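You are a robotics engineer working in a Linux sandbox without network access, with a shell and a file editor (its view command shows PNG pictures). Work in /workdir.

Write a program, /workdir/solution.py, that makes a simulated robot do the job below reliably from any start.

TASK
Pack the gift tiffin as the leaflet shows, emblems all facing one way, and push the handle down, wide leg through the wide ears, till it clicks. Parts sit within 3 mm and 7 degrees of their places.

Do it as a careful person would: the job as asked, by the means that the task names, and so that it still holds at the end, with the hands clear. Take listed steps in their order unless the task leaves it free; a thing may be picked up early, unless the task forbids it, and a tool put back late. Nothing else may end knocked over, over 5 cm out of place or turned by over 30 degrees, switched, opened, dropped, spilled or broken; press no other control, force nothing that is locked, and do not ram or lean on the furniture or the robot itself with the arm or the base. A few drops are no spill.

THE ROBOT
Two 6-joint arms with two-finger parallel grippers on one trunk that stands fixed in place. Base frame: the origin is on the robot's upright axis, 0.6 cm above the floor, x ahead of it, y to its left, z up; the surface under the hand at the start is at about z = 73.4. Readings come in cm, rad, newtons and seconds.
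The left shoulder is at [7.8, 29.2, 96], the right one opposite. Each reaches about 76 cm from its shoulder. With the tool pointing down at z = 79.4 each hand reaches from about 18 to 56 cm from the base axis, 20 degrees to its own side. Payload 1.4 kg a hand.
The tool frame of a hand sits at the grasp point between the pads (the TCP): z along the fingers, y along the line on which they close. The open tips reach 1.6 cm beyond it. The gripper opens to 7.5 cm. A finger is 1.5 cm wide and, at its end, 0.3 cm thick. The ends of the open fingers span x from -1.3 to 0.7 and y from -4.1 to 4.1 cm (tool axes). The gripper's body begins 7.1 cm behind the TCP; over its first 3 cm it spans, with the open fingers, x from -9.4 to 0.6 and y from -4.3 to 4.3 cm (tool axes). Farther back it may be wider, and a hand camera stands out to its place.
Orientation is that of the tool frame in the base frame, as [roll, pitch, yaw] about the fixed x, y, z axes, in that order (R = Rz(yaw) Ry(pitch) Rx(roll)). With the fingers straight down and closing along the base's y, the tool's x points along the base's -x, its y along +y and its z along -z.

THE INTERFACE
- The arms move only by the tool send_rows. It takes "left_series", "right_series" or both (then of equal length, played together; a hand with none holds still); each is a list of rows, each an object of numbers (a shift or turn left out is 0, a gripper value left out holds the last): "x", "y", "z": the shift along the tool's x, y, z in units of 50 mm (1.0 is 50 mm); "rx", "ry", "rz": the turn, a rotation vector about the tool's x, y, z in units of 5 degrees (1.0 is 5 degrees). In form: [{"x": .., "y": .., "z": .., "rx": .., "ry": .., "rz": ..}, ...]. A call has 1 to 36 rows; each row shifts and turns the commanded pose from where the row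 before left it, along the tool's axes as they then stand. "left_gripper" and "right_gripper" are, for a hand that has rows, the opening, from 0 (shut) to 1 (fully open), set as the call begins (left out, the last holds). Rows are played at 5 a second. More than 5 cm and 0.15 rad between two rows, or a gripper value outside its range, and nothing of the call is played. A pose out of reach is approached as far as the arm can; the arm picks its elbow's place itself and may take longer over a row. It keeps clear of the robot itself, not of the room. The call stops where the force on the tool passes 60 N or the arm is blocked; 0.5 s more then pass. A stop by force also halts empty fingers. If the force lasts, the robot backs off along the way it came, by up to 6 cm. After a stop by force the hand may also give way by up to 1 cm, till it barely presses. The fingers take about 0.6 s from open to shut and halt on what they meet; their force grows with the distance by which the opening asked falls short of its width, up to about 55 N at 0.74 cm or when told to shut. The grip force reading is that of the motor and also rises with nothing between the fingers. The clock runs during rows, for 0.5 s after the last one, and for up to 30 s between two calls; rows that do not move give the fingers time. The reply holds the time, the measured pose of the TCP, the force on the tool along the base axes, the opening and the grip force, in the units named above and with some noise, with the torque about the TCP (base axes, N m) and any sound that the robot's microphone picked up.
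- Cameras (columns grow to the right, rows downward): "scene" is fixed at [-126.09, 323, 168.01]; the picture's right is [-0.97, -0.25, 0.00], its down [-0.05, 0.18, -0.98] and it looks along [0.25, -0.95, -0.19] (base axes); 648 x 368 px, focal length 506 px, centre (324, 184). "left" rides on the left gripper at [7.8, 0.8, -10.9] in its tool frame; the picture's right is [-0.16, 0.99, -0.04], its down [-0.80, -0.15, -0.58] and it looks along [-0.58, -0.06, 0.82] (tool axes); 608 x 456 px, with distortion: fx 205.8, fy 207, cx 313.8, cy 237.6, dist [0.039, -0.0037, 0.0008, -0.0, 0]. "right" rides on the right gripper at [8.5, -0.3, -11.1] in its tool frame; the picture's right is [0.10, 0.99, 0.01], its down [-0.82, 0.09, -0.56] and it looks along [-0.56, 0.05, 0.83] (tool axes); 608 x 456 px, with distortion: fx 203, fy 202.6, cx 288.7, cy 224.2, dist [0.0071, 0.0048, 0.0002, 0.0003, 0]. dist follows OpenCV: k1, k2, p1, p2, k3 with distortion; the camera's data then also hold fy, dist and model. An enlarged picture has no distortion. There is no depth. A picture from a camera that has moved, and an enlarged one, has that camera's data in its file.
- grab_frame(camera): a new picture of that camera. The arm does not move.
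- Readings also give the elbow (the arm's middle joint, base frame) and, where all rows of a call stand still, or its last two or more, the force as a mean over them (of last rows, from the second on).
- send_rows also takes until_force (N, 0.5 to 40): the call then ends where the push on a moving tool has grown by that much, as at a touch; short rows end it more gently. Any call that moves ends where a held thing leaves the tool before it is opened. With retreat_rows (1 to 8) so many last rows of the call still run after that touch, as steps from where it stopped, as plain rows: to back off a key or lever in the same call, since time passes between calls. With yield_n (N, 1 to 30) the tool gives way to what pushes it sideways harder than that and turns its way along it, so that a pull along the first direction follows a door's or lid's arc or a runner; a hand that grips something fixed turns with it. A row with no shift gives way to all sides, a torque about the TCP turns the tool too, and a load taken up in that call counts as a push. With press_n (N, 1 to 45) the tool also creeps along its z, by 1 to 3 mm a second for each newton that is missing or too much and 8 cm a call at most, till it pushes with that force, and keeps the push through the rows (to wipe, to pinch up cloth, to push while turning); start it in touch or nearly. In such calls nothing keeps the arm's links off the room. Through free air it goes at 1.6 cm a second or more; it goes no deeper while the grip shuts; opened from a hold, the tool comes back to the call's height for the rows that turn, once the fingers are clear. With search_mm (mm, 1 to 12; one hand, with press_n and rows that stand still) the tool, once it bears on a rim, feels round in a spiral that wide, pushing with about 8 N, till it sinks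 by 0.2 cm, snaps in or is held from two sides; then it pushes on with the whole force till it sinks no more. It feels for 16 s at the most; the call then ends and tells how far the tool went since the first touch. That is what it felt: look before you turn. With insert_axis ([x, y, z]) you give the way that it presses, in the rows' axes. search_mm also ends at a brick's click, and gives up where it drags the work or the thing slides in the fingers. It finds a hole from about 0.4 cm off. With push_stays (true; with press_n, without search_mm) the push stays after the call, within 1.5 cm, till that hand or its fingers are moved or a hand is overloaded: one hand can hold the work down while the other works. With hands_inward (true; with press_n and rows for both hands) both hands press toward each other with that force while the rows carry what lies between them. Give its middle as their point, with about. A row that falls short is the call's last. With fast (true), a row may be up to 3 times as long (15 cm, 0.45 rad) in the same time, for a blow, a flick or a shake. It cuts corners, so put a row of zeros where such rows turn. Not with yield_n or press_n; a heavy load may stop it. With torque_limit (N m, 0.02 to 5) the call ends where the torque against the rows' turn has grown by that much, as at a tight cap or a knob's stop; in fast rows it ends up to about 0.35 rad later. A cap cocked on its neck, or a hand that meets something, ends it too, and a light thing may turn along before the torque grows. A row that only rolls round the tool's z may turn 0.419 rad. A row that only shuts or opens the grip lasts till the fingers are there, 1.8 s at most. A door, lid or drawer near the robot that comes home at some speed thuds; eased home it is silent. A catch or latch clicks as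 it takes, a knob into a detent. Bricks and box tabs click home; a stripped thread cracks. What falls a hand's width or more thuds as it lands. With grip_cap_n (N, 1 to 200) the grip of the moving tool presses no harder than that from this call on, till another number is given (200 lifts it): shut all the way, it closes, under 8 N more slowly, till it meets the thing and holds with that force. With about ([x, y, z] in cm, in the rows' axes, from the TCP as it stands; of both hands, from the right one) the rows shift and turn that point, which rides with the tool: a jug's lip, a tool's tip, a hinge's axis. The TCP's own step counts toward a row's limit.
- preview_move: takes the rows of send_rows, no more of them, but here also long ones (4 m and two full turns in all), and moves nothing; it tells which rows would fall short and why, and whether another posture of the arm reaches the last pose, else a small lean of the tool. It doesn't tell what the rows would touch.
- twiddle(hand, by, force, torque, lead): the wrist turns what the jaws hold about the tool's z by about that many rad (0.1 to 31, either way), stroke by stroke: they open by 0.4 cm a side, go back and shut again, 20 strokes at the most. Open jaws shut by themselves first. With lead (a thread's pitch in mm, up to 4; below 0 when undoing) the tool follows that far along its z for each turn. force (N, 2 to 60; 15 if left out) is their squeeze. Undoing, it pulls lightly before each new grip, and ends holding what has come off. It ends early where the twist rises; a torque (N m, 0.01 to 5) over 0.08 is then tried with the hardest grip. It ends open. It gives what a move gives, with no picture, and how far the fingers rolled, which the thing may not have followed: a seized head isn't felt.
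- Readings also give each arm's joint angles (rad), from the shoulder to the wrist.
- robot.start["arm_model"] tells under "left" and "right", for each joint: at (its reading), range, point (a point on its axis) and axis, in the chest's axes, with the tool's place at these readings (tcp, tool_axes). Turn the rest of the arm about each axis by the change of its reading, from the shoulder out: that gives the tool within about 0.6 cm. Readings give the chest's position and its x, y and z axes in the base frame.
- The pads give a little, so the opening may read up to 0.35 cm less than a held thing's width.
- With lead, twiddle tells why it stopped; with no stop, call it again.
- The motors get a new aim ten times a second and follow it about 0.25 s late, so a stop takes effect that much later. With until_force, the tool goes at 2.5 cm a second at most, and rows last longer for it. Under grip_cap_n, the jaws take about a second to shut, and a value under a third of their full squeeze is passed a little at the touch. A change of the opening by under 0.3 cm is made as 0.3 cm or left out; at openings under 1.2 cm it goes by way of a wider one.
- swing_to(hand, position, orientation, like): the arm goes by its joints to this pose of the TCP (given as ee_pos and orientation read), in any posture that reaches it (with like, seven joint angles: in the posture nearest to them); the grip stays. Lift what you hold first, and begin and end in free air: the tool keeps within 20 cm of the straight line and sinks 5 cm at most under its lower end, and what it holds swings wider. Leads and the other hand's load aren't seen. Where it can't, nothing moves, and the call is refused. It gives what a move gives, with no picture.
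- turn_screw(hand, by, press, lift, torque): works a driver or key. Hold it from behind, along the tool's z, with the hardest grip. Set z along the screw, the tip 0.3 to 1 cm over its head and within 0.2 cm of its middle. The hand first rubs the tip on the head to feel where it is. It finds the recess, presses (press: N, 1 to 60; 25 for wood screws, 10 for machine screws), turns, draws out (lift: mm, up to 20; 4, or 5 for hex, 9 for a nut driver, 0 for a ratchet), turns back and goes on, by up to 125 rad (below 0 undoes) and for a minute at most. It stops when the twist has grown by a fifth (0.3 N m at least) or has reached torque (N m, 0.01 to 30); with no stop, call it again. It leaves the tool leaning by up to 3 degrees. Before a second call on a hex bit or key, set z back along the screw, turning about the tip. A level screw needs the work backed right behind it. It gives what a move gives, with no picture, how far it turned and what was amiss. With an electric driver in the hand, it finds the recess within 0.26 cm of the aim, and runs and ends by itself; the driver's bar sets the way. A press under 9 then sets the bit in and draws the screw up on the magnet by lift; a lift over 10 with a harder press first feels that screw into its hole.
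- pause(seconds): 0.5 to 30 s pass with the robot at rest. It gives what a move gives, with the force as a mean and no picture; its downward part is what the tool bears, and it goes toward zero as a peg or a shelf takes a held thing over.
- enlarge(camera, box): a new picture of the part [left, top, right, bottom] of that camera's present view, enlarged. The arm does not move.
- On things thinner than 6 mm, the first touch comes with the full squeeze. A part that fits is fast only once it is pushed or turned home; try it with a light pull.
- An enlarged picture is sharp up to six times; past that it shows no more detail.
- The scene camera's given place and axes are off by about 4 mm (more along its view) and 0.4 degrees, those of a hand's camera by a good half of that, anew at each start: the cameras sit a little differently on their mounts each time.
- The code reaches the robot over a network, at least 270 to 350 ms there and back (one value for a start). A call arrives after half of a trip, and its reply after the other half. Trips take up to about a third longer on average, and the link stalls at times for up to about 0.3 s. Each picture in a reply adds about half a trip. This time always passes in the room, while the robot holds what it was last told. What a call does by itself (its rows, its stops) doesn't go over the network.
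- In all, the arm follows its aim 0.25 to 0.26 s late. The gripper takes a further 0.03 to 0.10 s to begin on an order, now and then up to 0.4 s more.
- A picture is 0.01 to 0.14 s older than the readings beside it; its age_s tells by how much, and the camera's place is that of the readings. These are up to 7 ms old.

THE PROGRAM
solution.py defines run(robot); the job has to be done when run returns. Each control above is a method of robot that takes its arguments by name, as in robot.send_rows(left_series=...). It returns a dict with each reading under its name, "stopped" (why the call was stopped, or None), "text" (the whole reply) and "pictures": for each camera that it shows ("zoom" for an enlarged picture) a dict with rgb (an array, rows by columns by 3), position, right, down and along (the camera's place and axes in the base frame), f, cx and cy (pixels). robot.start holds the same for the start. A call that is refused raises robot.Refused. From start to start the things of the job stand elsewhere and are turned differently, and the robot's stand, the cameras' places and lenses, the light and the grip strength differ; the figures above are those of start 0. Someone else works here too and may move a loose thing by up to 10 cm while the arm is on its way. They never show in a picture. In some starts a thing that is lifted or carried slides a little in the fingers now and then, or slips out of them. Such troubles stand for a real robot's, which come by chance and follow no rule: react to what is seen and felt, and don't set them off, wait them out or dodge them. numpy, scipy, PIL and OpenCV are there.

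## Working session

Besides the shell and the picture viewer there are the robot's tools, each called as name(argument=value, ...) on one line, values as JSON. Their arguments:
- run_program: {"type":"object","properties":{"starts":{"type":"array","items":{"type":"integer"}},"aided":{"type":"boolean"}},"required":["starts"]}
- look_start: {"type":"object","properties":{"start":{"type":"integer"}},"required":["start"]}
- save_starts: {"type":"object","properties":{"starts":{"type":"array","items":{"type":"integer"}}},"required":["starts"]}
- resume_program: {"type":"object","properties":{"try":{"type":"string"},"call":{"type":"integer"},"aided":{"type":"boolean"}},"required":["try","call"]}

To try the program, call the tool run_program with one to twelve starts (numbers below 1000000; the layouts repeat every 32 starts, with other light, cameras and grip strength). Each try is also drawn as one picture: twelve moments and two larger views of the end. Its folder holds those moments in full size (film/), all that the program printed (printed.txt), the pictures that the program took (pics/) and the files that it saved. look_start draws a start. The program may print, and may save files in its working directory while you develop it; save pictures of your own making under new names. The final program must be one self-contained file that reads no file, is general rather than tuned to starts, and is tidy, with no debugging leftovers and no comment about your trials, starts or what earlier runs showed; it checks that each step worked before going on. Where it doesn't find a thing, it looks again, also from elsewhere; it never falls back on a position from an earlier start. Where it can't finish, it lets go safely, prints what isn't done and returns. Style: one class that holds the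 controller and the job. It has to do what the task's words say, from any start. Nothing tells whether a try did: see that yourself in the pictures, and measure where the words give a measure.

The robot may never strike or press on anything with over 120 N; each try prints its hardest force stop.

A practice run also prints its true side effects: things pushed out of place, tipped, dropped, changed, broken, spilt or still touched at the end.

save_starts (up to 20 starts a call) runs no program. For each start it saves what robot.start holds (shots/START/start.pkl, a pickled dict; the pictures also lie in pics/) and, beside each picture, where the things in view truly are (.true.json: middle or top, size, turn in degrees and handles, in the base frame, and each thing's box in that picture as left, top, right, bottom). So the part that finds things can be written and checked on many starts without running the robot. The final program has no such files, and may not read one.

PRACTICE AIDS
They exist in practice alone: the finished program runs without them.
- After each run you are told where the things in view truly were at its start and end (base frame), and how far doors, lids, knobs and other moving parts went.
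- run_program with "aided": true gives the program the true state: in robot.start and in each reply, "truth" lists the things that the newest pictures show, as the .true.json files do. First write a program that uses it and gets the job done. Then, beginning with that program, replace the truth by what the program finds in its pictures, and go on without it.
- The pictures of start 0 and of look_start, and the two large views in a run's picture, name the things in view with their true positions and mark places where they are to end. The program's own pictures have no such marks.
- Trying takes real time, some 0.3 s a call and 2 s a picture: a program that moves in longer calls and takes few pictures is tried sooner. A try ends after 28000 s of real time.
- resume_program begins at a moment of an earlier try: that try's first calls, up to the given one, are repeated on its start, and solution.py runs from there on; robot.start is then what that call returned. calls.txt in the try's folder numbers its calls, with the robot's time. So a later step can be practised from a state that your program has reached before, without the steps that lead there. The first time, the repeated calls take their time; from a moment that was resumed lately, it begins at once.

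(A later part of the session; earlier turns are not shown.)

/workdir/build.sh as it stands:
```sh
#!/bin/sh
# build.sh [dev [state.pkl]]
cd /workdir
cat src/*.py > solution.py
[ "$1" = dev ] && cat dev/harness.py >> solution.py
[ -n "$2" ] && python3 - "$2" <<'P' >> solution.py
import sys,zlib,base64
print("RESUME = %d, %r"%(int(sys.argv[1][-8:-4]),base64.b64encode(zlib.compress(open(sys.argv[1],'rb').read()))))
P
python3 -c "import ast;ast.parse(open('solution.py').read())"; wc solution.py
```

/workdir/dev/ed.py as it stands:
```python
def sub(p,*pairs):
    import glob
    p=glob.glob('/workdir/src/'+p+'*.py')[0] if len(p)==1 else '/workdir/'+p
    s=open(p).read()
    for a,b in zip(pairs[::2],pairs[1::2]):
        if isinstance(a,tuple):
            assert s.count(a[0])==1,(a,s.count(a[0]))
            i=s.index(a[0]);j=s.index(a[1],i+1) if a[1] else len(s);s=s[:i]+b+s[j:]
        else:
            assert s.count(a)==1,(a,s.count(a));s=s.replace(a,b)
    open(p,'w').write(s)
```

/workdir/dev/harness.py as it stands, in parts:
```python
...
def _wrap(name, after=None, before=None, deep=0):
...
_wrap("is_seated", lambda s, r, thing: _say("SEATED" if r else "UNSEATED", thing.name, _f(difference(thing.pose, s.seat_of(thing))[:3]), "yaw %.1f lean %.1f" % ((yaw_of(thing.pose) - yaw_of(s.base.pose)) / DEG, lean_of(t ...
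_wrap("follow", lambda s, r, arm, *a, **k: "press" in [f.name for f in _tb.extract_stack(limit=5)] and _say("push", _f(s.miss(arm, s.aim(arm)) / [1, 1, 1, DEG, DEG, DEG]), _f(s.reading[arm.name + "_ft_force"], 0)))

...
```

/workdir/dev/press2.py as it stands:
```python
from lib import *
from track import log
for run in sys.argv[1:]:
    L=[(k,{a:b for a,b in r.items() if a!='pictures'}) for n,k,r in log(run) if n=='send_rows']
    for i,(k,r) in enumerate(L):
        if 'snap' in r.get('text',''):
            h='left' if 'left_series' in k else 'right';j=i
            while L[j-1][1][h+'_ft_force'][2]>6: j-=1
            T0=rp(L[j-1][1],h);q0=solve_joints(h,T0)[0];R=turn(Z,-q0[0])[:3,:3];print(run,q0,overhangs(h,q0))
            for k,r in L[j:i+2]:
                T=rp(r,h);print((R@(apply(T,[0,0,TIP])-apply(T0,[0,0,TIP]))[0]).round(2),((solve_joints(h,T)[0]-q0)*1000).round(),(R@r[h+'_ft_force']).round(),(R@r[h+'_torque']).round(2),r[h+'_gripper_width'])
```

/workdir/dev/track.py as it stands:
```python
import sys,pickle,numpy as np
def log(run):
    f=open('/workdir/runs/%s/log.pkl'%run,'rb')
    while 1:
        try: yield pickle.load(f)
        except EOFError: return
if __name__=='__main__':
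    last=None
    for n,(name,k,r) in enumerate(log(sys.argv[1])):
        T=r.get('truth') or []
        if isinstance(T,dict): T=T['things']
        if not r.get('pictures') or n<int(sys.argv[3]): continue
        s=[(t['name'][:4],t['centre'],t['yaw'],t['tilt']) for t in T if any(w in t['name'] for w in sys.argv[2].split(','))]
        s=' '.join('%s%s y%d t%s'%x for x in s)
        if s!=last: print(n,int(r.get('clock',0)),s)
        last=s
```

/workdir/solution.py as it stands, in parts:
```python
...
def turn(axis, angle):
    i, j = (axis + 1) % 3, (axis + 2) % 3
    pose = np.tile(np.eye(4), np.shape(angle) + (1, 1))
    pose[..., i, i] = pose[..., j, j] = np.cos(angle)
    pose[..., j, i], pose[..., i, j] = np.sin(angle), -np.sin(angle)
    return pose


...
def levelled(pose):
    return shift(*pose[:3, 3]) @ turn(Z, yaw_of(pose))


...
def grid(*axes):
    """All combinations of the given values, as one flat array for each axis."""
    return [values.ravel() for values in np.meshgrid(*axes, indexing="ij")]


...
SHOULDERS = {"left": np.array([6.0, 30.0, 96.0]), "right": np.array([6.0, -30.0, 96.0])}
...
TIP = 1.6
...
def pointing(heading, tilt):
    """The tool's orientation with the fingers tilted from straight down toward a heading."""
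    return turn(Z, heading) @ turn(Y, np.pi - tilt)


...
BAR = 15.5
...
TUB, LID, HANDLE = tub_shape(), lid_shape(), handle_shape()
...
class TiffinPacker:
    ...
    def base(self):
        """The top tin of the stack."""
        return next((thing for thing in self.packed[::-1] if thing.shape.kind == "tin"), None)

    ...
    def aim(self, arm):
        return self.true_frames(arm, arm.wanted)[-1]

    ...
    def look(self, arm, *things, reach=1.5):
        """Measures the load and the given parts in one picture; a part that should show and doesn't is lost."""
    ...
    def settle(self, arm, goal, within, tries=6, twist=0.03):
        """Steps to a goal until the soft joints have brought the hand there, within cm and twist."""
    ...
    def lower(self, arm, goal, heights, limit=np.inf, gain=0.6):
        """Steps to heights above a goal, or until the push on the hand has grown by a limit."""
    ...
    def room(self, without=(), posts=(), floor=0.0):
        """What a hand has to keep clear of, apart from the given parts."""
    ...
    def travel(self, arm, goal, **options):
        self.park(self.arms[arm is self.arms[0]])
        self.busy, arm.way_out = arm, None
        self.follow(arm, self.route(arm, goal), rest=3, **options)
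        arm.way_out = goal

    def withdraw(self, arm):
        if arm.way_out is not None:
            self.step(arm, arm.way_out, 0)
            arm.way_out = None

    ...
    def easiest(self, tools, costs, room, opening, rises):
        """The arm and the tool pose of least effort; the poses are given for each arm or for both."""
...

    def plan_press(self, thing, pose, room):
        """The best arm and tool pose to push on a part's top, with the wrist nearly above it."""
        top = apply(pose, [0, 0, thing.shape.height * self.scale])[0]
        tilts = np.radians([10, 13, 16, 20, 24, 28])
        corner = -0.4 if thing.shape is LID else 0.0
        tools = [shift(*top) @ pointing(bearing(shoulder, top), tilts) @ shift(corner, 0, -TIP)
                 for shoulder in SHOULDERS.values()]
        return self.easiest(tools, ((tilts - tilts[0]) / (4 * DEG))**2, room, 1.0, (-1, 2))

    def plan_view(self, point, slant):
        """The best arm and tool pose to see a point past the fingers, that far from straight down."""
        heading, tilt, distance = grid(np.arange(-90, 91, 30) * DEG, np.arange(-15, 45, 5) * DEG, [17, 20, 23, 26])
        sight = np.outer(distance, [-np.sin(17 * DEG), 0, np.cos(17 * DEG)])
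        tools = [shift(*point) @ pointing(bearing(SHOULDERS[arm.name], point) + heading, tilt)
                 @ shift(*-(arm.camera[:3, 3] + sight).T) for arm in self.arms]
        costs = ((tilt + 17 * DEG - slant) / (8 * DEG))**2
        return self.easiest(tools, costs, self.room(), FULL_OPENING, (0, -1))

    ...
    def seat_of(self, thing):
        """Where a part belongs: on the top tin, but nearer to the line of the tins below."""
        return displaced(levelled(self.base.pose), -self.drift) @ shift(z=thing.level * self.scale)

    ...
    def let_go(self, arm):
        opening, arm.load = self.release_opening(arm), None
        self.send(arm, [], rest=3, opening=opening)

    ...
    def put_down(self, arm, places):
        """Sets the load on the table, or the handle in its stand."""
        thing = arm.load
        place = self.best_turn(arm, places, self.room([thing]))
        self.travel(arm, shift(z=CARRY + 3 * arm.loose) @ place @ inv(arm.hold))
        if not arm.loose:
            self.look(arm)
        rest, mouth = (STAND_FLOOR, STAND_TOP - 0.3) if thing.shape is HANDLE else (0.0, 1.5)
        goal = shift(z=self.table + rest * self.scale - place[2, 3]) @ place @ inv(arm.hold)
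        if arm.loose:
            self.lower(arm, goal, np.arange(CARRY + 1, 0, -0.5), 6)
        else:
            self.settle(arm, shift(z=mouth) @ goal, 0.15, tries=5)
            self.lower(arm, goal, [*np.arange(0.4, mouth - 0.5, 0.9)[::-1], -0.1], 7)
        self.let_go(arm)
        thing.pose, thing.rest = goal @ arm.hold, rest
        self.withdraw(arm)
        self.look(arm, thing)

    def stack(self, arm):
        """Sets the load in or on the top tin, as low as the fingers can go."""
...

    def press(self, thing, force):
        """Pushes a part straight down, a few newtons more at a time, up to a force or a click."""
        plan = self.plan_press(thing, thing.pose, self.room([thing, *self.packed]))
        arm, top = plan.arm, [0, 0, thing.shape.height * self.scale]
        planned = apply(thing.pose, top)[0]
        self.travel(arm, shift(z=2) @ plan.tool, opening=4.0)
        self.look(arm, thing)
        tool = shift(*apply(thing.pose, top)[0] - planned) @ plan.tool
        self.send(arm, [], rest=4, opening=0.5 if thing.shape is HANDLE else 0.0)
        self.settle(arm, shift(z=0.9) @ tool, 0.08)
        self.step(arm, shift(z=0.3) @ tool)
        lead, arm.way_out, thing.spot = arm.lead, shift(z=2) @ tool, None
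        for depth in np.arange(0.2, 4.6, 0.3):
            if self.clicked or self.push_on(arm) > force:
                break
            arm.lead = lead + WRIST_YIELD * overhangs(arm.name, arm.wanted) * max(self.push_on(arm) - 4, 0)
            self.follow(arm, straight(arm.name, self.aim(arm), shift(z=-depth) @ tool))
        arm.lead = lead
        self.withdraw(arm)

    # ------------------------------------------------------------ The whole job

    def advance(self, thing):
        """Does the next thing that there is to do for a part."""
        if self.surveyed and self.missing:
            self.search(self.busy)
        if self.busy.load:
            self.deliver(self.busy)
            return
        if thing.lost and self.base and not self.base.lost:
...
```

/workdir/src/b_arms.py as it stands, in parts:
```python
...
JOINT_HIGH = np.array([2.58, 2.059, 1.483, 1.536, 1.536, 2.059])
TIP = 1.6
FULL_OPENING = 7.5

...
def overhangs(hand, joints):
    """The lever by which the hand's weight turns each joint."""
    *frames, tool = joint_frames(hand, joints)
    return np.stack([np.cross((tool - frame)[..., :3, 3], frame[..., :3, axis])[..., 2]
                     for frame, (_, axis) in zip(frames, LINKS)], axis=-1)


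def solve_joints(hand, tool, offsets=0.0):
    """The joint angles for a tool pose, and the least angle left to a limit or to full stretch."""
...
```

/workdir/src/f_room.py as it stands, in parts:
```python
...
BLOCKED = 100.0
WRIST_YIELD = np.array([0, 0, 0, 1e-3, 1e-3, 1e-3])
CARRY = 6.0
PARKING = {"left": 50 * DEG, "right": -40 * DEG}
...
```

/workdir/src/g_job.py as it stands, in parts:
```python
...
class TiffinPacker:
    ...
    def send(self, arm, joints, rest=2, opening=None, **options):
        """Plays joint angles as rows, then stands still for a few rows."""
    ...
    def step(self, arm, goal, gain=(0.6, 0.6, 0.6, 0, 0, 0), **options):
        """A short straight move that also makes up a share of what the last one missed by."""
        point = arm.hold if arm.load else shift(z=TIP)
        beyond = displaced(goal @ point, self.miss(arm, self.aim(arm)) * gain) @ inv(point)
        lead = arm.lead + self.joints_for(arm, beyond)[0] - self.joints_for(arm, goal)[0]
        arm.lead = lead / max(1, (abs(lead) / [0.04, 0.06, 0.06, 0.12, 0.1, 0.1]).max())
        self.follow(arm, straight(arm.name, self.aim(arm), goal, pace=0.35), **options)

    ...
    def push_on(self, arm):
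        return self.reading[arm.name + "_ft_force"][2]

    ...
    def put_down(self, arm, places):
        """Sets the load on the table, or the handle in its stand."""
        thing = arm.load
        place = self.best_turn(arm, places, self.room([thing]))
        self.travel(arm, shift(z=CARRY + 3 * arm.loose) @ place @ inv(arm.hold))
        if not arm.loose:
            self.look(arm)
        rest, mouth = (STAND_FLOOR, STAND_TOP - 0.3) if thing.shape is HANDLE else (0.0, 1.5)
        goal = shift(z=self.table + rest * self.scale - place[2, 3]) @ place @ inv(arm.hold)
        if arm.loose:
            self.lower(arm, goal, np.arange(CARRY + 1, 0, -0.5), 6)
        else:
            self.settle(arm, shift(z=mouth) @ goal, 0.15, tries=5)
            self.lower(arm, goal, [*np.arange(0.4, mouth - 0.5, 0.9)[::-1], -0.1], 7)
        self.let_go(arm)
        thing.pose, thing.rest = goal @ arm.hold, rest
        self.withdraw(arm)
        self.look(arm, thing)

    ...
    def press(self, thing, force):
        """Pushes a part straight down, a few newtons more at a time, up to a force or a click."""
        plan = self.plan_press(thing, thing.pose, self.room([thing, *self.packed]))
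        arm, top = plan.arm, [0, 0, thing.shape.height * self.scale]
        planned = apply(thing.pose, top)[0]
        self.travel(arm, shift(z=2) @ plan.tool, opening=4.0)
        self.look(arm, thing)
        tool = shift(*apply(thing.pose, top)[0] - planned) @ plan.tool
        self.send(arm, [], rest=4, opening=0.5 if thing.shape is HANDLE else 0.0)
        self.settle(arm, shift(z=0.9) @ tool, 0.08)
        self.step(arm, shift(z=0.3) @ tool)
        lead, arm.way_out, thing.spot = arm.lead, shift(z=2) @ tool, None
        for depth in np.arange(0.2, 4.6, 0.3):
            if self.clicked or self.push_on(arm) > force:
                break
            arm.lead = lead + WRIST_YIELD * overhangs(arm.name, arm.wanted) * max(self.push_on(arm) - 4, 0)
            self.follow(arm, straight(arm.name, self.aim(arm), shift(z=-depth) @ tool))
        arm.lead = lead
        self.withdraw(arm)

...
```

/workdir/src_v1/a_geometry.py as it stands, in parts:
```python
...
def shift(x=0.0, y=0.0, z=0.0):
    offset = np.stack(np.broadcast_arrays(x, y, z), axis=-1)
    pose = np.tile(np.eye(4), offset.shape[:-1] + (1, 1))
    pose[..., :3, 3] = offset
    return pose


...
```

```bash
cd /workdir/dev && python3 - <<'E'
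from ed import sub
sub('f','WRIST_YIELD = np.array([0, 0, 0, 1e-3, 1e-3, 1e-3])\n','')
sub('b','TIP = 1.6\n','JOINT_YIELD = np.array([4.3e-5] * 3 + [5e-4] * 3)  # rad for each N cm\nTIP = 1.6\n')
sub('g',('        self.step(arm, shift(z=0.3) @ tool)\n        lead, arm.way_out','        arm.lead = lead\n        self.withdraw'),
'''        arm.way_out, thing.spot = shift(z=2) @ tool, None
        self.step(arm, shift(z=0.3) @ tool)
        self.step(arm, shift(z=-0.2) @ tool)
        lead, levers = arm.lead, overhangs(arm.name, solve_joints(arm.name, tool)[0])
        for push in np.arange(4, force + 25, 4):
            if self.clicked or self.push_on(arm) > force:
                break
            self.send(arm, [arm.wanted + lead + JOINT_YIELD * levers * push])
''','        arm.lead = lead\n        self.withdraw','        self.withdraw','lead, levers = arm.lead, overhangs','levers = overhangs','arm.wanted + lead + JOINT','arm.wanted + arm.lead + JOINT')
sub('dev/harness.py','''_wrap("follow", lambda s, r, arm, *a, **k: "press" in [f.name for f in _tb.extract_stack(limit=5)]''','''_wrap("send", lambda s, r, arm, *a, **k: "press" in [f.name for f in _tb.extract_stack(limit=5)]''')
E
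cd ..; ls runs/024_start16/state_* | tail -3; ./build.sh dev runs/024_start24/state_0286.pkl
```

```text
runs/024_start16/state_0264.pkl
runs/024_start16/state_0288.pkl
runs/024_start16/state_0327.pkl
    1861    11255 10035210 solution.py
```

resume_program(try="024_start24", call=286, aided=true)

```text
start 24: the program ran to its end; ended at 721 s after 46 calls; force stops 0; side effects: tiffin handle is still touched; picture: runs/028_start24/film.png
truly, at the start (base frame, cm): deep tiffin tin middle [60.5, 12.8, 77.9], turned 164.0 degrees; choco cookie tub middle [26.8, 14.9, 75.7], turned 100.0 degrees; choco cookie tub middle [52.3, 34.2, 75.7], turned 18.0 degrees; yellow tiffin tin middle [22.4, 69.1, 76.5], turned -14.0 degrees; cheese cookie tub middle [43.2, -13.7, 75.7], turned 170.0 degrees; red tiffin tin middle [31.3, 37.7, 76.5], turned 26.0 degrees; jam cookie tub middle [39.2, 5.8, 75.7], turned 174.0 degrees; tiffin lid middle [42.3, 22.3, 75.6], turned -72.0 degrees; tiffin handle middle [58.2, -2.0, 83.2], turned -64.0 degrees; handle stand middle [58.5, -1.9, 76.2], turned -64.0 degrees
truly, at the end (base frame, cm): deep tiffin tin middle [34.9, 50.2, 77.9], turned -51.0 degrees; yellow tiffin tin middle [34.8, 50.1, 83.6], turned -50.0 degrees; red tiffin tin middle [35.1, 50.4, 87.8], turned -50.0 degrees; tiffin lid middle [35.2, 50.7, 91.0], turned -27.0 degrees; tiffin handle middle [35.7, 50.9, 92.6], turned -49.0 degrees; leaflet middle [63.5, 55.0, 87.6], turned -81.0 degrees
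Trouble: the handle did not click
Trouble: the handle is not as it was in the fingers
Trouble: a pose is out of the left hand's reach
Trouble: a pose is out of the left hand's reach
Trouble: a pose is out of the left hand's reach
Trouble: a pose is out of the left hand's reach
Trouble: a pose is out of the left hand's reach
Trouble: a pose is out of the left hand's reach
Trouble: a pose is out of the left hand's reach
```

```bash
cd /workdir && cat runs/028_start24/trace.txt | cut -c1-150; cd dev; python3 press2.py 028_start24
```

```text
 286  633  SEATED handle [-0.17 0.18 -0.40] yaw 0.4 lean 3.5 TRUE[0.0 -0.1] dz-0.3 y0 t5
 286  633  PRESS
 287  640   went l [34.8 50.1 98.9] q [0.60 0.31 -0.16 1.25 0.02 0.04] miss [-0.9 -0.5 0.2 -0.7 1.6 1.6]
 288  640   see l handle sup 0.98 sh 1.00 lead 0 #20 [36.01 51.18 79.26] y-49.9 l4.1 mf 139/68 s0.979 t74.08 ERR[0.14 -0.16 -0.29] dyaw 0.1 tilt 5
 289  643   push [-0.81 -0.49 0.20 -0.68 1.54 1.48] [-5 -4 -4]
 290  645      . [-0.09 0.05 -0.06 0.14 -0.19 0.17] z97.8 F [-0 0 3] w0.55
 291  646      . [-0.01 0.02 -0.01 0.26 -0.38 -0.05] z97.8 F [0 -0 2] w0.55
 291  646   settled in 2 [-0.01 0.02 -0.01 0.26 -0.38 -0.05] F [0 -0 2]
 292  648      . [0.08 0.04 0.07 0.39 -0.37 -0.04] z97.2 F [2 1 1] w0.55
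 293  650      . [0.06 0.06 -0.29 0.26 -0.38 0.06] z96.7 F [3 4 10] w0.55
 294  651   push [0.08 0.01 -0.21 0.36 -0.32 -0.09] [-4 -3 12]
 295  652   push [0.13 -0.01 -0.12 0.31 -0.35 -0.10] [-1 -1 18]
 296  654   push [0.12 0.13 -0.06 0.35 -0.52 0.06] [-1 -1 24]
 297  656   push [0.24 0.07 0.21 0.66 -0.80 -0.09] [-2 -2 24]
 298  657   push [0.24 0.20 0.45 0.71 -1.10 -0.05] [-1 -1 26]
 299  658   push [0.28 0.14 0.50 0.87 -1.14 -0.09] [1 1 33]
 300  660   push [0.30 0.19 0.55 0.93 -1.23 -0.04] [2 1 38]
 301  661   push [0.33 0.18 0.63 0.96 -1.28 -0.15] [-3 -2 39]
 302  663   push [3.15 2.29 1.12 6.36 -8.34 -0.16] [-3 -2 31]
 303  664   push [3.20 2.37 1.20 6.36 -8.34 -0.10] [2 1 40]
 304  666   push [3.23 2.34 1.25 6.39 -8.38 -0.16] [2 2 43]
 305  667   push [3.45 2.49 1.29 6.78 -9.01 -0.11] [1 1 48]
 306  669      . [-0.15 -0.10 0.10 0.27 0.02 -0.19] z98.9 F [-5 -4 -3] w0.55
 306  669  RAISE in advance the handle did not click 
 306  669  RECOVER
 306  669  INSPECT
 307  672   went l [37.0 51.6 102.0] q [0.60 0.26 -0.20 1.17 0.02 0.03] miss [0.1 0.0 0.3 0.6 -1.0 -0.1]
 308  672   see l handle sup 0.83 sh 1.00 lead 0 #21 [36.70 51.96 79.37] y-49.4 l1.4 mf 139/69 s0.979 t74.08 ERR[0.71 0.39 -0.16] dyaw 0.6 tilt 5
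 308  672  UNSEATED handle [1.01 1.02 -0.20] yaw 0.3 lean 1.4 TRUE[0.1 0.1] dz-0.3 y0 t5
 308  672  PICK handle left cost 2.4 tilt 50 to [35.69 50.93 79.57] y-49.7 l0.0
 309  680   went l [33.1 48.7 98.6] q [0.31 -0.40 0.89 0.26 0.34 1.37] miss [0.1 0.1 0.2 0.8 -0.2 -0.5]
 310  680   see l handle sup 0.83 sh 0.98 lead 0 #21 [36.46 51.49 79.29] y-49.9 l1.6 mf 142/70 s0.979 t74.08 ERR[0.59 0.12 -0.24] dyaw 0.1 tilt 5
 311  683      . [0.35 -0.18 0.09 -0.21 -0.22 -0.67] z96.8 F [-4 -2 -1] w4.50
 312  683   see l handle sup 0.97 sh 0.98 lead 0 #21 [36.07 51.23 79.22] y-50.0 l3.5 mf 146/71 s0.979 t74.08 ERR[0.39 0.08 -0.31] dyaw 0.0 tilt 5
 313  686      . [-0.31 -0.17 -0.30 -0.62 0.69 -0.17] z96.2 F [-4 -2 -2] w4.50
 314  688      . [-0.18 -0.02 -0.09 -0.48 0.52 0.05] z96.2 F [5 1 1] w4.50
 315  690      . [0.04 -0.05 -0.11 -0.58 0.65 -0.17] z96.2 F [6 2 0] w4.50
 315  690   settled in 3 [0.04 -0.05 -0.11 -0.58 0.65 -0.17] F [6 2 0]
 316  691      . [0.31 0.10 0.12 -0.29 0.09 -0.20] z95.3 F [1 -1 4] w4.50
 317  693      . [-0.24 -0.35 -0.60 -1.72 1.21 -0.21] z94.6 F [-5 -4 5] w4.47
 318  695      . [-0.39 -0.27 -0.62 -2.42 1.89 -0.20] z94.6 F [0 -1 8] w4.47
 319  697      . [-0.37 -0.34 -0.64 -3.16 2.98 -0.35] z94.6 F [-0 -0 9] w4.45
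 319  697   settled in 3 [-0.37 -0.34 -0.64 -3.16 2.98 -0.35] F [-0 -0 9]
 321  700      . [-0.50 -0.21 0.12 -1.88 2.25 0.24] z96.1 F [1 3 -5] w1.88
 322  702      . [0.27 0.34 0.52 -0.75 1.12 0.37] z98.1 F [0 1 -6] w1.88
 323  704      . [0.19 0.13 0.34 -0.60 0.93 0.08] z100.6 F [1 0 -5] w1.88
 324  704   RAISE in measure_load the handle is not as it was in the fingers 
 324  704  RECOVER
 326  708      . [0.21 0.14 0.34 -0.57 0.88 0.01] z100.6 F [1 1 -4] w1.88
 326  708  SET_ASIDE
 326  708   PUT_DOWN
 326  708    RAISE in follow a pose is out of the left hand's reach 
 326  708  RECOVER
 327  710  SET_ASIDE
 327  710   PUT_DOWN
 327  710    RAISE in follow a pose is out of the left hand's reach 
 327  710  RECOVER
 328  712  SET_ASIDE
 328  712   PUT_DOWN
 328  712    RAISE in follow a pose is out of the left hand's reach 
 328  712  RECOVER
 329  715  SET_ASIDE
 329  715   PUT_DOWN
 329  715    RAISE in follow a pose is out of the left hand's reach 
 329  715  RECOVER
 330  717  SET_ASIDE
 330  717   PUT_DOWN
 330  717    RAISE in follow a pose is out of the left hand's reach 
 330  717  RECOVER
 331  719  SET_ASIDE
 331  719   PUT_DOWN
 331  719    RAISE in follow a pose is out of the left hand's reach 
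 331  719  RECOVER
 332  721  SET_ASIDE
 332  721   PUT_DOWN
 332  721    RAISE in follow a pose is out of the left hand's reach 
 332  721  RECOVER
```

```bash
cd /workdir && for d in runs/02[1-7]*; do a=$(grep "SEATED handle" $d/trace.txt | tail -1 | sed 's/.*SEATED handle//'); b=$(grep -A1 "heard: snap" $d/trace.txt | tail -1 | sed 's/.*push//'); [ -n "$a" ] && echo "$(basename $d) $a |$b"; done; grep -A32 " THREAD" runs/024_start24/trace.txt | cut -c1-150
```

```text
021_start0  [0.03 -0.02 -0.12] yaw -0.1 lean 1.1 | 418  946      . [-0.24 0.11 -0.06 0.74 0.78 -0.47] z98.8 F [-7 4 -3] w0.46
021_start11  [-0.26 0.39 -0.18] yaw 0.3 lean 0.9 | 367  821      . [-0.28 -0.04 -0.05 -1.46 -0.30 -0.05] z98.3 F [-6 -2 -3] w0.53
021_start2  [0.10 0.01 -0.29] yaw 2.2 lean 0.6 | 288  617      . [-0.26 0.02 -0.22 -1.17 1.54 -0.17] z98.8 F [-5 -0 -3] w0.59
022_start4  [0.10 0.27 -0.13] yaw 0.1 lean 0.8 TRUE[0.0 0.2] dz-0.1 y1 t0 | 298  598      . [-0.15 -0.07 -0.00 -1.07 -0.17 -0.63] z99.4 F [-6 -1 -3] w0.43
022_start5  [-0.27 0.14 -0.10] yaw -1.1 lean 0.8 TRUE[0.0 0.1] dz-0.0 y-1 t0 | 327  712      . [-0.18 0.14 0.09 -0.47 1.86 1.09] z99.6 F [-4 3 -4] w0.56
023_start12  [-0.01 0.01 -0.16] yaw -0.1 lean 0.8 TRUE[0.0 0.0] dz-0.1 y0 t0 | 356  769      . [-0.22 -0.05 -0.10 -0.17 0.15 0.17] z99.7 F [-6 -5 -3] w0.47
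023_start13  [0.07 -0.09 -0.10] yaw 0.1 lean 0.4 TRUE[0.2 0.1] dz-0.1 y0 t0 | 293  606      . [-0.23 0.07 -0.11 -0.25 0.34 -0.08] z99.8 F [-5 -2 -3] w0.55
023_start15  [-0.28 -0.03 -0.04] yaw 0.9 lean 0.6 TRUE[-0.1 0.0] dz-0.1 y1 t0 | 319  655      . [-0.12 -0.13 -0.16 -0.14 0.20 0.01] z98.9 F [-7 -2 -3] w0.49
023_start6  [0.09 0.22 -0.02] yaw -0.3 lean 0.4 TRUE[0.2 0.1] dz-0.1 y0 t0 | 324  708      . [-0.22 0.00 -0.17 -0.16 1.69 0.34] z100.2 F [-6 -5 -3] w0.57
023_start7  [-0.05 0.45 -0.13] yaw 0.3 lean 0.4 TRUE[0.1 0.2] dz-0.1 y0 t0 | 415  884      . [-0.15 -0.18 -0.03 -0.18 0.35 -0.12] z100.4 F [-4 -6 -4] w0.57
023_start9  [0.05 -0.12 -0.18] yaw -0.5 lean 0.9 TRUE[0.1 0.1] dz-0.1 y0 t0 | 329  706      . [-0.10 0.03 -0.23 0.23 0.77 0.45] z99.7 F [-9 3 -5] w0.45
024_start14  [-0.00 -0.04 -0.01] yaw 0.7 lean 0.5 TRUE[0.1 0.1] dz-0.1 y-359 t0 | 395  839      . [-0.15 0.04 0.04 0.79 -0.57 0.11] z99.5 F [-5 4 -2] w0.43
024_start16  [-0.04 0.09 -0.05] yaw 0.4 lean 0.5 TRUE[0.2 0.2] dz-0.1 y0 t0 | 343  689      . [-0.18 0.11 0.03 0.12 0.41 0.32] z99.2 F [-7 -0 -3] w0.47
024_start17  [-0.14 0.17 -0.01] yaw 1.6 lean 0.5 TRUE[0.0 0.2] dz-0.1 y2 t0 | 375  849      . [-0.10 -0.16 -0.04 -0.42 -0.17 -0.03] z98.9 F [-4 -8 -3] w0.48
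024_start18  [-0.22 0.35 -0.35] yaw -1.1 lean 0.9 TRUE[0.1 0.1] dz-0.0 y-2 t0 | 323  720      . [-0.27 -0.18 -0.00 -0.18 0.13 0.01] z99.3 F [-7 -4 -4] w0.60
024_start22  [0.10 0.10 -0.05] yaw 0.4 lean 0.4 TRUE[0.1 0.1] dz-0.2 y0 t0 | 312  667      . [-0.15 0.10 0.02 -0.31 1.11 0.43] z99.9 F [-5 3 -3] w0.46
024_start23  [-0.23 0.04 -0.39] yaw 0.8 lean 1.6 TRUE[0.1 0.1] dz-0.2 y0 t1 | 378  810      . [-0.21 -0.14 -0.05 -0.06 1.76 0.01] z99.8 F [-5 -4 -4] w0.59
024_start24  [-0.17 0.18 -0.40] yaw 0.4 lean 3.5 TRUE[0.0 -0.1] dz-0.3 y0 t5 | 303  666      . [0.04 -0.01 -0.10 -0.07 0.15 0.05] z98.9 F [-5 -3 -3] w0.55
026_start24  [-0.13 0.21 -0.42] yaw 0.3 lean 3.6 TRUE[0.0 -0.1] dz-0.3 y0 t5 | 311  669      . [-0.13 -0.17 0.10 -0.03 -0.24 -0.03] z98.9 F [-6 -3 -2] w0.55
027_start24  [-0.08 0.03 -0.26] yaw 0.6 lean 1.0 TRUE[0.3 0.1] dz-0.2 y0 t1 | [0.05 0.06 -0.73 -0.17 0.23 0.10] [0 -0 17]
 263  590  THREAD
 264  598   went l [35.5 50.8 107.8] q [0.49 -0.49 0.71 0.28 0.00 1.52] miss [0.4 0.1 -0.6 1.1 -1.4 -0.9]
 265  598   load handle sup 0.90 sh 0.78 lead 0 [35.40 50.75 93.05] y-49.2 l1.9 moved [0.00 -0.00 -0.00 -0.00 -0.00 -0.00] w1.88 ERR[0.21 -0.09 -0.28]
 265  598   see l red tin sup 0.87 sh 0.86 lead 0 #19 [35.58 50.93 85.06] y-49.6 l0.0 mf 133/65 s0.978 t74.09 ERR[0.08 -0.07 -0.19] dyaw -0.6
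 266  602      . [-0.01 -0.04 -0.26 0.02 -0.30 -0.08] z105.9 F [1 -1 2] w1.88
 266  602   settled in 1 [-0.01 -0.04 -0.26 0.02 -0.30 -0.08] F [1 -1 2]
 267  602   load handle sup 0.91 sh 0.78 lead 0 [35.66 50.99 90.82] y-49.5 l0.3 moved [0.00 0.00 -0.00 -0.00 -0.00 -0.00] w1.88 ERR[0.20 -0.11 -0.31] 
 267  602   see l red tin sup 0.84 sh 0.82 lead 0 #19 [35.62 50.93 85.06] y-49.7 l0.1 mf 135/66 s0.978 t74.09 ERR[0.13 -0.07 -0.19] dyaw -0.7
 268  605      . [0.06 -0.05 -0.13 0.01 -0.26 -0.18] z105.0 F [-0 -0 3] w1.88
 269  607      . [-0.06 0.04 -0.07 -0.05 -0.17 -0.01] z105.0 F [-1 0 2] w1.88
 269  607   settled in 2 [-0.06 0.04 -0.07 -0.05 -0.17 -0.01] F [-1 0 2]
 270  609      . [0.06 0.01 0.01 0.01 -0.26 -0.12] z104.3 F [1 0 2] w1.88
 271  610      . [0.03 0.06 0.07 -0.05 -0.16 -0.01] z103.6 F [-0 0 2] w1.88
 272  612      . [-0.08 0.03 0.04 -0.05 -0.16 -0.01] z102.8 F [-1 0 2] w1.88
 273  613      . [-0.04 0.03 -0.02 -0.05 -0.16 -0.01] z102.0 F [-0 0 2] w1.88
 274  615      . [0.01 0.01 0.00 -0.05 -0.16 -0.01] z101.2 F [0 -0 2] w1.88
 275  616      . [-0.01 0.06 -0.03 -0.05 -0.16 -0.01] z100.4 F [-1 -1 1] w1.88
 276  618      . [0.05 0.07 0.03 0.00 -0.25 -0.01] z99.6 F [1 0 2] w1.88
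 277  619      . [0.06 0.02 -0.02 -0.05 -0.15 -0.01] z98.8 F [-0 -1 4] w1.88
 278  621      . [-0.03 -0.04 -0.04 -0.06 -0.15 -0.13] z98.0 F [-0 -1 3] w1.88
 279  622      . [0.02 -0.05 -0.00 -0.06 -0.14 -0.13] z97.3 F [-1 -1 2] w1.88
 280  624      . [0.01 0.03 -0.01 -0.06 -0.14 -0.01] z96.5 F [0 -0 2] w1.88
 281  625      . [0.05 -0.06 -0.02 -0.06 -0.13 -0.13] z95.7 F [-0 0 3] w1.88
 282  627      . [0.15 0.10 0.13 0.07 -0.37 0.00] z94.9 F [-1 -1 2] w1.88
 283  628      . [0.02 0.04 0.00 0.04 -0.32 0.11] z94.7 F [-3 -3 4] w1.88
 283  628   LET_GO
 285  632      . [-0.44 -0.27 -0.84 -1.08 1.74 0.01] z97.1 F [3 1 1] w2.77
 286  632   see l handle sup 0.98 sh 0.78 lead 0 #20 [35.51 51.11 79.17] y-49.3 l3.5 mf 135/67 s0.978 t74.09 ERR[-0.23 -0.23 -0.38] dyaw 0.7 tilt 5
 286  632  SEATED handle [-0.17 0.18 -0.40] yaw 0.4 lean 3.5 TRUE[0.0 -0.1] dz-0.3 y0 t5
 286  632  PRESS
 287  640   went l [34.8 50.1 98.9] q [0.60 0.31 -0.16 1.25 0.02 0.04] miss [-0.8 -0.4 0.2 -0.6 1.6 1.5]
 288  640   see l handle sup 0.98 sh 1.00 lead 0 #20 [36.01 51.15 79.25] y-50.0 l4.1 mf 138/68 s0.979 t74.08 ERR[0.13 -0.18 -0.29] dyaw 0.0 tilt 5
 290  645      . [0.04 0.06 0.16 0.54 -0.20 0.22] z97.3 F [5 3 3] w0.55
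```

```bash
cd /workdir/dev && python3 track.py 024_start24 "deep,yellow,red,lid,tiffin handle" 215 | cut -c1-230 | tail -12; echo; python3 track.py 027_start24 "deep,yellow,red,lid,tiffin handle" 20 | cut -c1-230 | tail -8;  echo; python3 track.py 028_start24 "deep,yellow,red,lid,tiffin handle" 0 | cut -c1-230 | tail -8
```

```text
215 0 deep[35.7, 51.0, 77.9] y-50 t0 yell[35.6, 51.0, 83.4] y-50 t0 red [35.5, 51.0, 87.6] y-49 t0 tiff[42.3, 22.3, 75.6] y-72 t0 tiff[58.2, -2.0, 83.2] y-64 t2
236 0 deep[35.7, 51.0, 77.9] y-50 t0 yell[35.6, 51.0, 83.4] y-50 t0 red [35.5, 51.0, 87.6] y-49 t0 tiff[42.3, 22.2, 81.3] y-73 t0 tiff[58.2, -2.0, 83.2] y-64 t2
238 0 deep[35.7, 51.0, 77.9] y-50 t0 yell[35.6, 51.0, 83.4] y-50 t0 red [35.5, 51.0, 87.6] y-49 t0 tiff[35.2, 51.2, 95.4] y-26 t1 tiff[58.2, -2.0, 83.2] y-64 t2
241 0 deep[35.7, 51.0, 77.9] y-50 t0 yell[35.6, 51.0, 83.4] y-50 t0 red [35.5, 51.0, 87.6] y-49 t0 tiff[35.4, 51.1, 93.3] y-26 t0 tiff[58.2, -2.0, 83.2] y-64 t2
249 0 deep[35.7, 51.0, 77.9] y-50 t0 yell[35.6, 51.0, 83.4] y-50 t0 red [35.5, 51.0, 87.6] y-49 t0 tiff[35.4, 51.1, 91.1] y-26 t1 tiff[58.2, -2.0, 83.2] y-64 t2
263 0 deep[35.7, 51.0, 77.9] y-50 t0 yell[35.6, 51.0, 83.4] y-50 t0 red [35.5, 51.0, 87.6] y-49 t0 tiff[35.4, 51.1, 91.1] y-26 t1 tiff[58.1, -2.0, 89.0] y-64 t2
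265 0 deep[35.7, 51.0, 77.9] y-50 t0 yell[35.6, 51.0, 83.4] y-50 t0 red [35.5, 51.0, 87.6] y-49 t0 tiff[35.4, 51.1, 91.1] y-26 t1 tiff[35.4, 51.0, 101.4] y-49 t2
267 0 deep[35.7, 51.0, 77.9] y-50 t0 yell[35.6, 51.0, 83.4] y-50 t0 red [35.5, 51.0, 87.6] y-49 t0 tiff[35.4, 51.1, 91.1] y-26 t1 tiff[35.5, 51.1, 99.2] y-49 t1
286 0 deep[35.7, 51.0, 77.9] y-50 t0 yell[35.6, 51.0, 83.4] y-50 t0 red [35.5, 51.0, 87.6] y-50 t0 tiff[35.4, 51.0, 91.1] y-27 t1 tiff[35.5, 50.9, 87.6] y-50 t5

24 0 deep[35.7, 51.0, 77.9] y-50 t0 yell[35.6, 51.0, 83.4] y-50 t0 red [35.5, 51.0, 87.6] y-49 t0 tiff[35.5, 51.0, 91.1] y-26 t0 tiff[58.2, -2.0, 83.2] y-64 t2
45 0 deep[35.8, 51.0, 77.9] y-50 t0 yell[35.7, 51.0, 83.4] y-50 t0 red [35.5, 51.0, 87.6] y-49 t0 tiff[35.5, 51.0, 90.8] y-26 t0 tiff[58.2, -2.0, 83.2] y-64 t2
55 0 deep[35.8, 51.0, 77.9] y-50 t0 yell[35.7, 51.0, 83.4] y-50 t0 red [35.5, 51.0, 87.6] y-49 t0 tiff[35.5, 51.0, 90.8] y-26 t0 tiff[58.3, -2.1, 89.0] y-64 t2
57 0 deep[35.8, 51.0, 77.9] y-50 t0 yell[35.7, 51.0, 83.4] y-50 t0 red [35.5, 51.0, 87.6] y-49 t0 tiff[35.5, 51.0, 90.8] y-26 t0 tiff[35.6, 50.9, 101.6] y-50 t1
59 0 deep[35.8, 51.0, 77.9] y-50 t0 yell[35.7, 51.0, 83.4] y-50 t0 red [35.5, 51.0, 87.6] y-49 t0 tiff[35.5, 51.0, 90.8] y-26 t0 tiff[35.5, 51.0, 99.0] y-50 t1
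78 0 deep[35.7, 51.0, 77.9] y-50 t0 yell[35.6, 51.0, 83.4] y-50 t0 red [35.5, 51.0, 87.6] y-50 t0 tiff[35.5, 51.0, 90.8] y-27 t0 tiff[35.8, 51.1, 87.6] y-50 t1

0 632 deep[35.7, 51.0, 77.9] y-50 t0 yell[35.6, 51.0, 83.4] y-50 t0 red [35.5, 51.0, 87.6] y-50 t0 tiff[35.4, 51.0, 91.1] y-27 t1 tiff[35.5, 50.9, 87.6] y-50 t5
22 0 deep[35.8, 51.1, 77.9] y-50 t0 yell[35.9, 51.2, 83.4] y-50 t0 red [36.0, 51.3, 87.6] y-50 t0 tiff[36.0, 51.3, 90.8] y-27 t0 tiff[36.1, 51.4, 87.6] y-50 t5
38 0 deep[34.9, 50.3, 77.9] y-51 t0 yell[34.8, 50.1, 83.6] y-49 t5 red [35.1, 50.4, 87.8] y-49 t5 tiff[35.2, 50.7, 91.0] y-26 t5 tiff[35.7, 50.9, 92.7] y-49 t12
```

View /workdir/runs/028_start24/film.png

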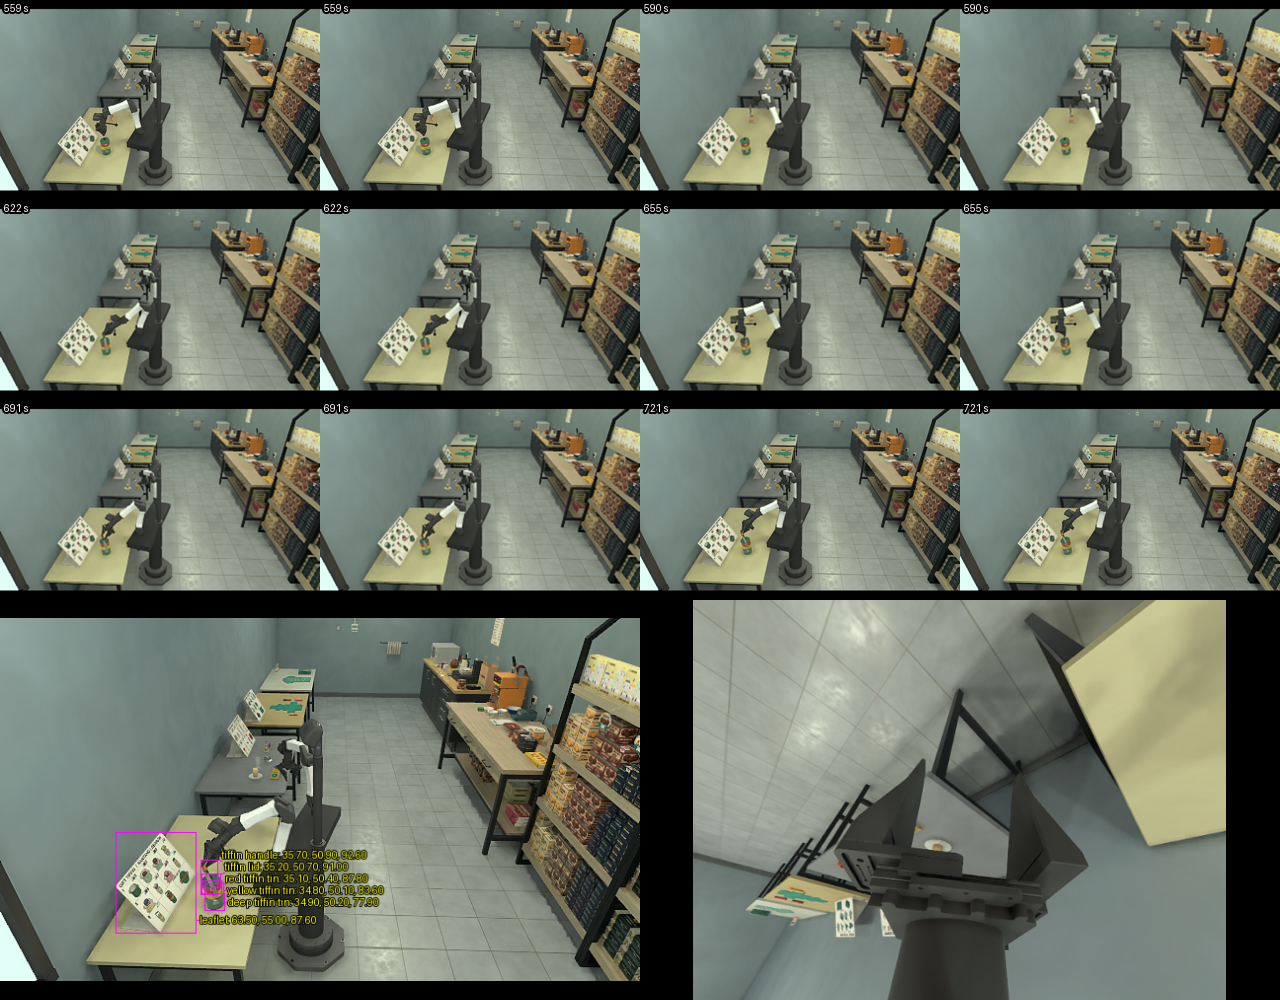

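```bash
cd /workdir/dev && python3 - <<'E'
from ed import sub
sub('g',('    def plan_press(self','    def plan_view'),
'''    def plan_press(self, thing, pose, room):
        """The best arm and tool pose to push the lid or the handle down, with the wrist above it."""
        if thing.shape is HANDLE:
            height, headings, rolls = BAR * self.scale - 0.9, [0, 180], np.arange(-15, 16, 3)
        else:
            height, headings, rolls = LID.height * self.scale, np.arange(0, 360, 15), [0]
        heading, tilt, roll = np.radians(grid(headings, np.arange(10, 29, 3), rolls))
        tools = (levelled(pose) @ shift(z=height) @ turn(X, roll) @ pointing(heading, tilt)
                 @ shift(-0.4 * (thing.shape is LID), 0, -TIP))
        levers = np.array([overhangs(hand, solve_joints(hand, tools)[0]) for hand in SHOULDERS])
        return self.easiest(tools, (levers[..., 3:]**2).sum(axis=-1) / 2, room, 4.6, (-1, 3.5))

''',('    def press(self','    # ------------------------------------------------------------ The whole job'),
'''    def press(self, thing, force):
        """Pushes a part straight down, a few newtons more at a time, up to a force or a click.

        The lid is pushed with the shut fingers' tips; the handle is gripped, which also rights it.
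        """
        plan = self.plan_press(thing, self.seat_of(thing), self.room([thing, *self.packed]))
        arm, guide = plan.arm, self.base if thing.shape is HANDLE else thing
        relative = shift(*-self.seat_of(thing)[:3, 3]) @ plan.tool
        self.travel(arm, shift(z=3.5) @ plan.tool, opening=4.6)
        self.look(arm, guide)
        place = self.seat_of(thing) if thing.shape is HANDLE else thing.pose
        tool = shift(*place[:3, 3]) @ relative
        arm.way_out, thing.spot, self.base.spot = shift(z=3.5) @ tool, None, None
        self.settle(arm, shift(z=2.5) @ tool, 0.15, tries=4)
        if thing.shape is LID:
            self.send(arm, [], rest=4, opening=0.0)
        self.settle(arm, shift(z=0.7) @ tool, 0.08)
        self.lower(arm, tool, (0.3, 0.0))
        self.send(arm, [], rest=5, opening=0.0, grip_cap_n=200)
        levers = overhangs(arm.name, solve_joints(arm.name, tool)[0])
        for push in np.arange(4, force + 25, 4):
            if self.clicked or self.push_on(arm) > force:
                break
            self.send(arm, [arm.wanted + arm.lead + JOINT_YIELD * levers * push])
        self.send(arm, [arm.wanted + arm.lead])
        self.send(arm, [], rest=4, opening=4.6 if thing.shape is HANDLE else 0.0)
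        self.withdraw(arm)

''','''        self.let_go(arm)
        arm.way_out = self.aim(arm) @ shift(z=-5)
        self.withdraw(arm)
''','''        self.let_go(arm)
        arm.way_out = self.aim(arm) @ shift(z=-5)
        for distance in (0.3, 0.5, 0.7, 1.0):
            self.step(arm, self.aim(arm) @ shift(z=-distance))
        self.withdraw(arm)
''')
E
cd ..; ./build.sh dev runs/024_start24/state_0286.pkl; echo "MAX_TROUBLES = 0" >> solution.py
```

```text
    1874    11341 10036011 solution.py
```

resume_program(try="024_start24", call=286, aided=true)

```text
start 24: the program ran to its end; ended at 671 s after 21 calls; force stops 0; side effects: none; picture: runs/029_start24/film.png
truly, at the start (base frame, cm): deep tiffin tin middle [60.5, 12.8, 77.9], turned 164.0 degrees; choco cookie tub middle [26.8, 14.9, 75.7], turned 100.0 degrees; choco cookie tub middle [52.3, 34.2, 75.7], turned 18.0 degrees; yellow tiffin tin middle [22.4, 69.1, 76.5], turned -14.0 degrees; cheese cookie tub middle [43.2, -13.7, 75.7], turned 170.0 degrees; red tiffin tin middle [31.3, 37.7, 76.5], turned 26.0 degrees; jam cookie tub middle [39.2, 5.8, 75.7], turned 174.0 degrees; tiffin lid middle [42.3, 22.3, 75.6], turned -72.0 degrees; tiffin handle middle [58.2, -2.0, 83.2], turned -64.0 degrees; handle stand middle [58.5, -1.9, 76.2], turned -64.0 degrees
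truly, at the end (base frame, cm): deep tiffin tin middle [35.8, 51.0, 77.9], turned -50.0 degrees; yellow tiffin tin middle [35.7, 51.0, 83.4], turned -49.0 degrees; red tiffin tin middle [35.5, 51.0, 87.6], turned -50.0 degrees; tiffin lid middle [35.5, 51.0, 91.1], turned -26.0 degrees; tiffin handle middle [35.7, 51.0, 87.6], turned -50.0 degrees; leaflet middle [63.5, 55.0, 87.6], turned -81.0 degrees
Trouble: the handle did not click
```

```bash
cd /workdir && cat runs/029_start24/trace.txt | cut -c1-150
```

```text
 286  633  SEATED handle [-0.17 0.18 -0.40] yaw 0.4 lean 3.5 TRUE[0.0 -0.1] dz-0.3 y0 t5
 286  633  PRESS
 287  638   went l [35.4 51.3 98.9] q [0.63 0.34 -0.21 1.43 -0.26 1.54] miss [-0.7 -0.6 0.2 -1.3 1.3 0.6]
 288  638   see l red tin sup 0.90 sh 0.63 lead 0 #21 [35.78 50.75 85.17] y-50.3 l0.1 mf 140/68 s0.979 t74.08 ERR[0.28 -0.25 -0.08] dyaw -0.3
 289  642      . [-0.04 -0.10 0.18 0.23 -0.28 0.78] z98.0 F [5 4 3] w4.58
 289  642   settled in 1 [-0.04 -0.10 0.18 0.23 -0.28 0.78] F [5 4 3]
 290  644      . [0.01 0.00 0.10 0.30 -0.37 0.81] z96.2 F [5 4 2] w4.58
 290  644   settled in 1 [0.01 0.00 0.10 0.30 -0.37 0.81] F [5 4 2]
 291  645      . [-0.01 -0.02 -0.06 0.23 -0.28 0.78] z95.8 F [4 3 2] w4.58
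 292  647      . [0.03 0.03 0.10 0.30 -0.37 0.81] z95.5 F [6 5 1] w4.58
 293  649   push [0.04 -0.02 0.10 0.34 -0.33 0.70] [-2 -1 -0]
 294  650   push [0.04 0.02 0.15 0.34 -0.33 0.70] [4 3 7]
 295  652   push [0.04 0.06 0.20 0.42 -0.34 0.83] [2 2 10]
 296  653   push [0.06 0.09 0.29 0.33 -0.41 0.83] [2 2 16]
 297  655   push [0.00 0.05 0.35 0.64 -0.72 0.72] [-2 -2 16]
 298  656   push [0.14 0.13 0.49 0.78 -0.82 0.82] [-2 -1 22]
 299  658   push [0.18 0.18 0.68 0.97 -1.15 0.81] [-1 1 25]
 300  659   push [0.27 0.15 0.91 1.14 -1.37 0.65] [-2 -1 25]
 301  661   push [0.24 0.21 1.00 1.21 -1.46 0.68] [-4 -2 31]
 302  662   push [0.26 0.23 1.05 1.28 -1.54 0.71] [-1 0 36]
 303  664   push [0.27 0.22 1.12 1.52 -1.57 0.65] [-1 -0 41]
 304  665   push [0.30 0.24 1.17 1.63 -1.62 0.62] [-1 0 46]
 305  667   push [0.00 0.09 0.10 0.55 -0.03 0.67] [1 1 -1]
 306  669   push [-0.15 -0.02 -0.08 0.22 0.21 0.68] [-4 -3 -2]
 307  671      . [-0.23 -0.03 -0.07 0.25 0.36 0.65] z99.0 F [-6 -4 -3] w4.55
 307  671  RAISE in advance the handle did not click 
 307  671  RECOVER
```

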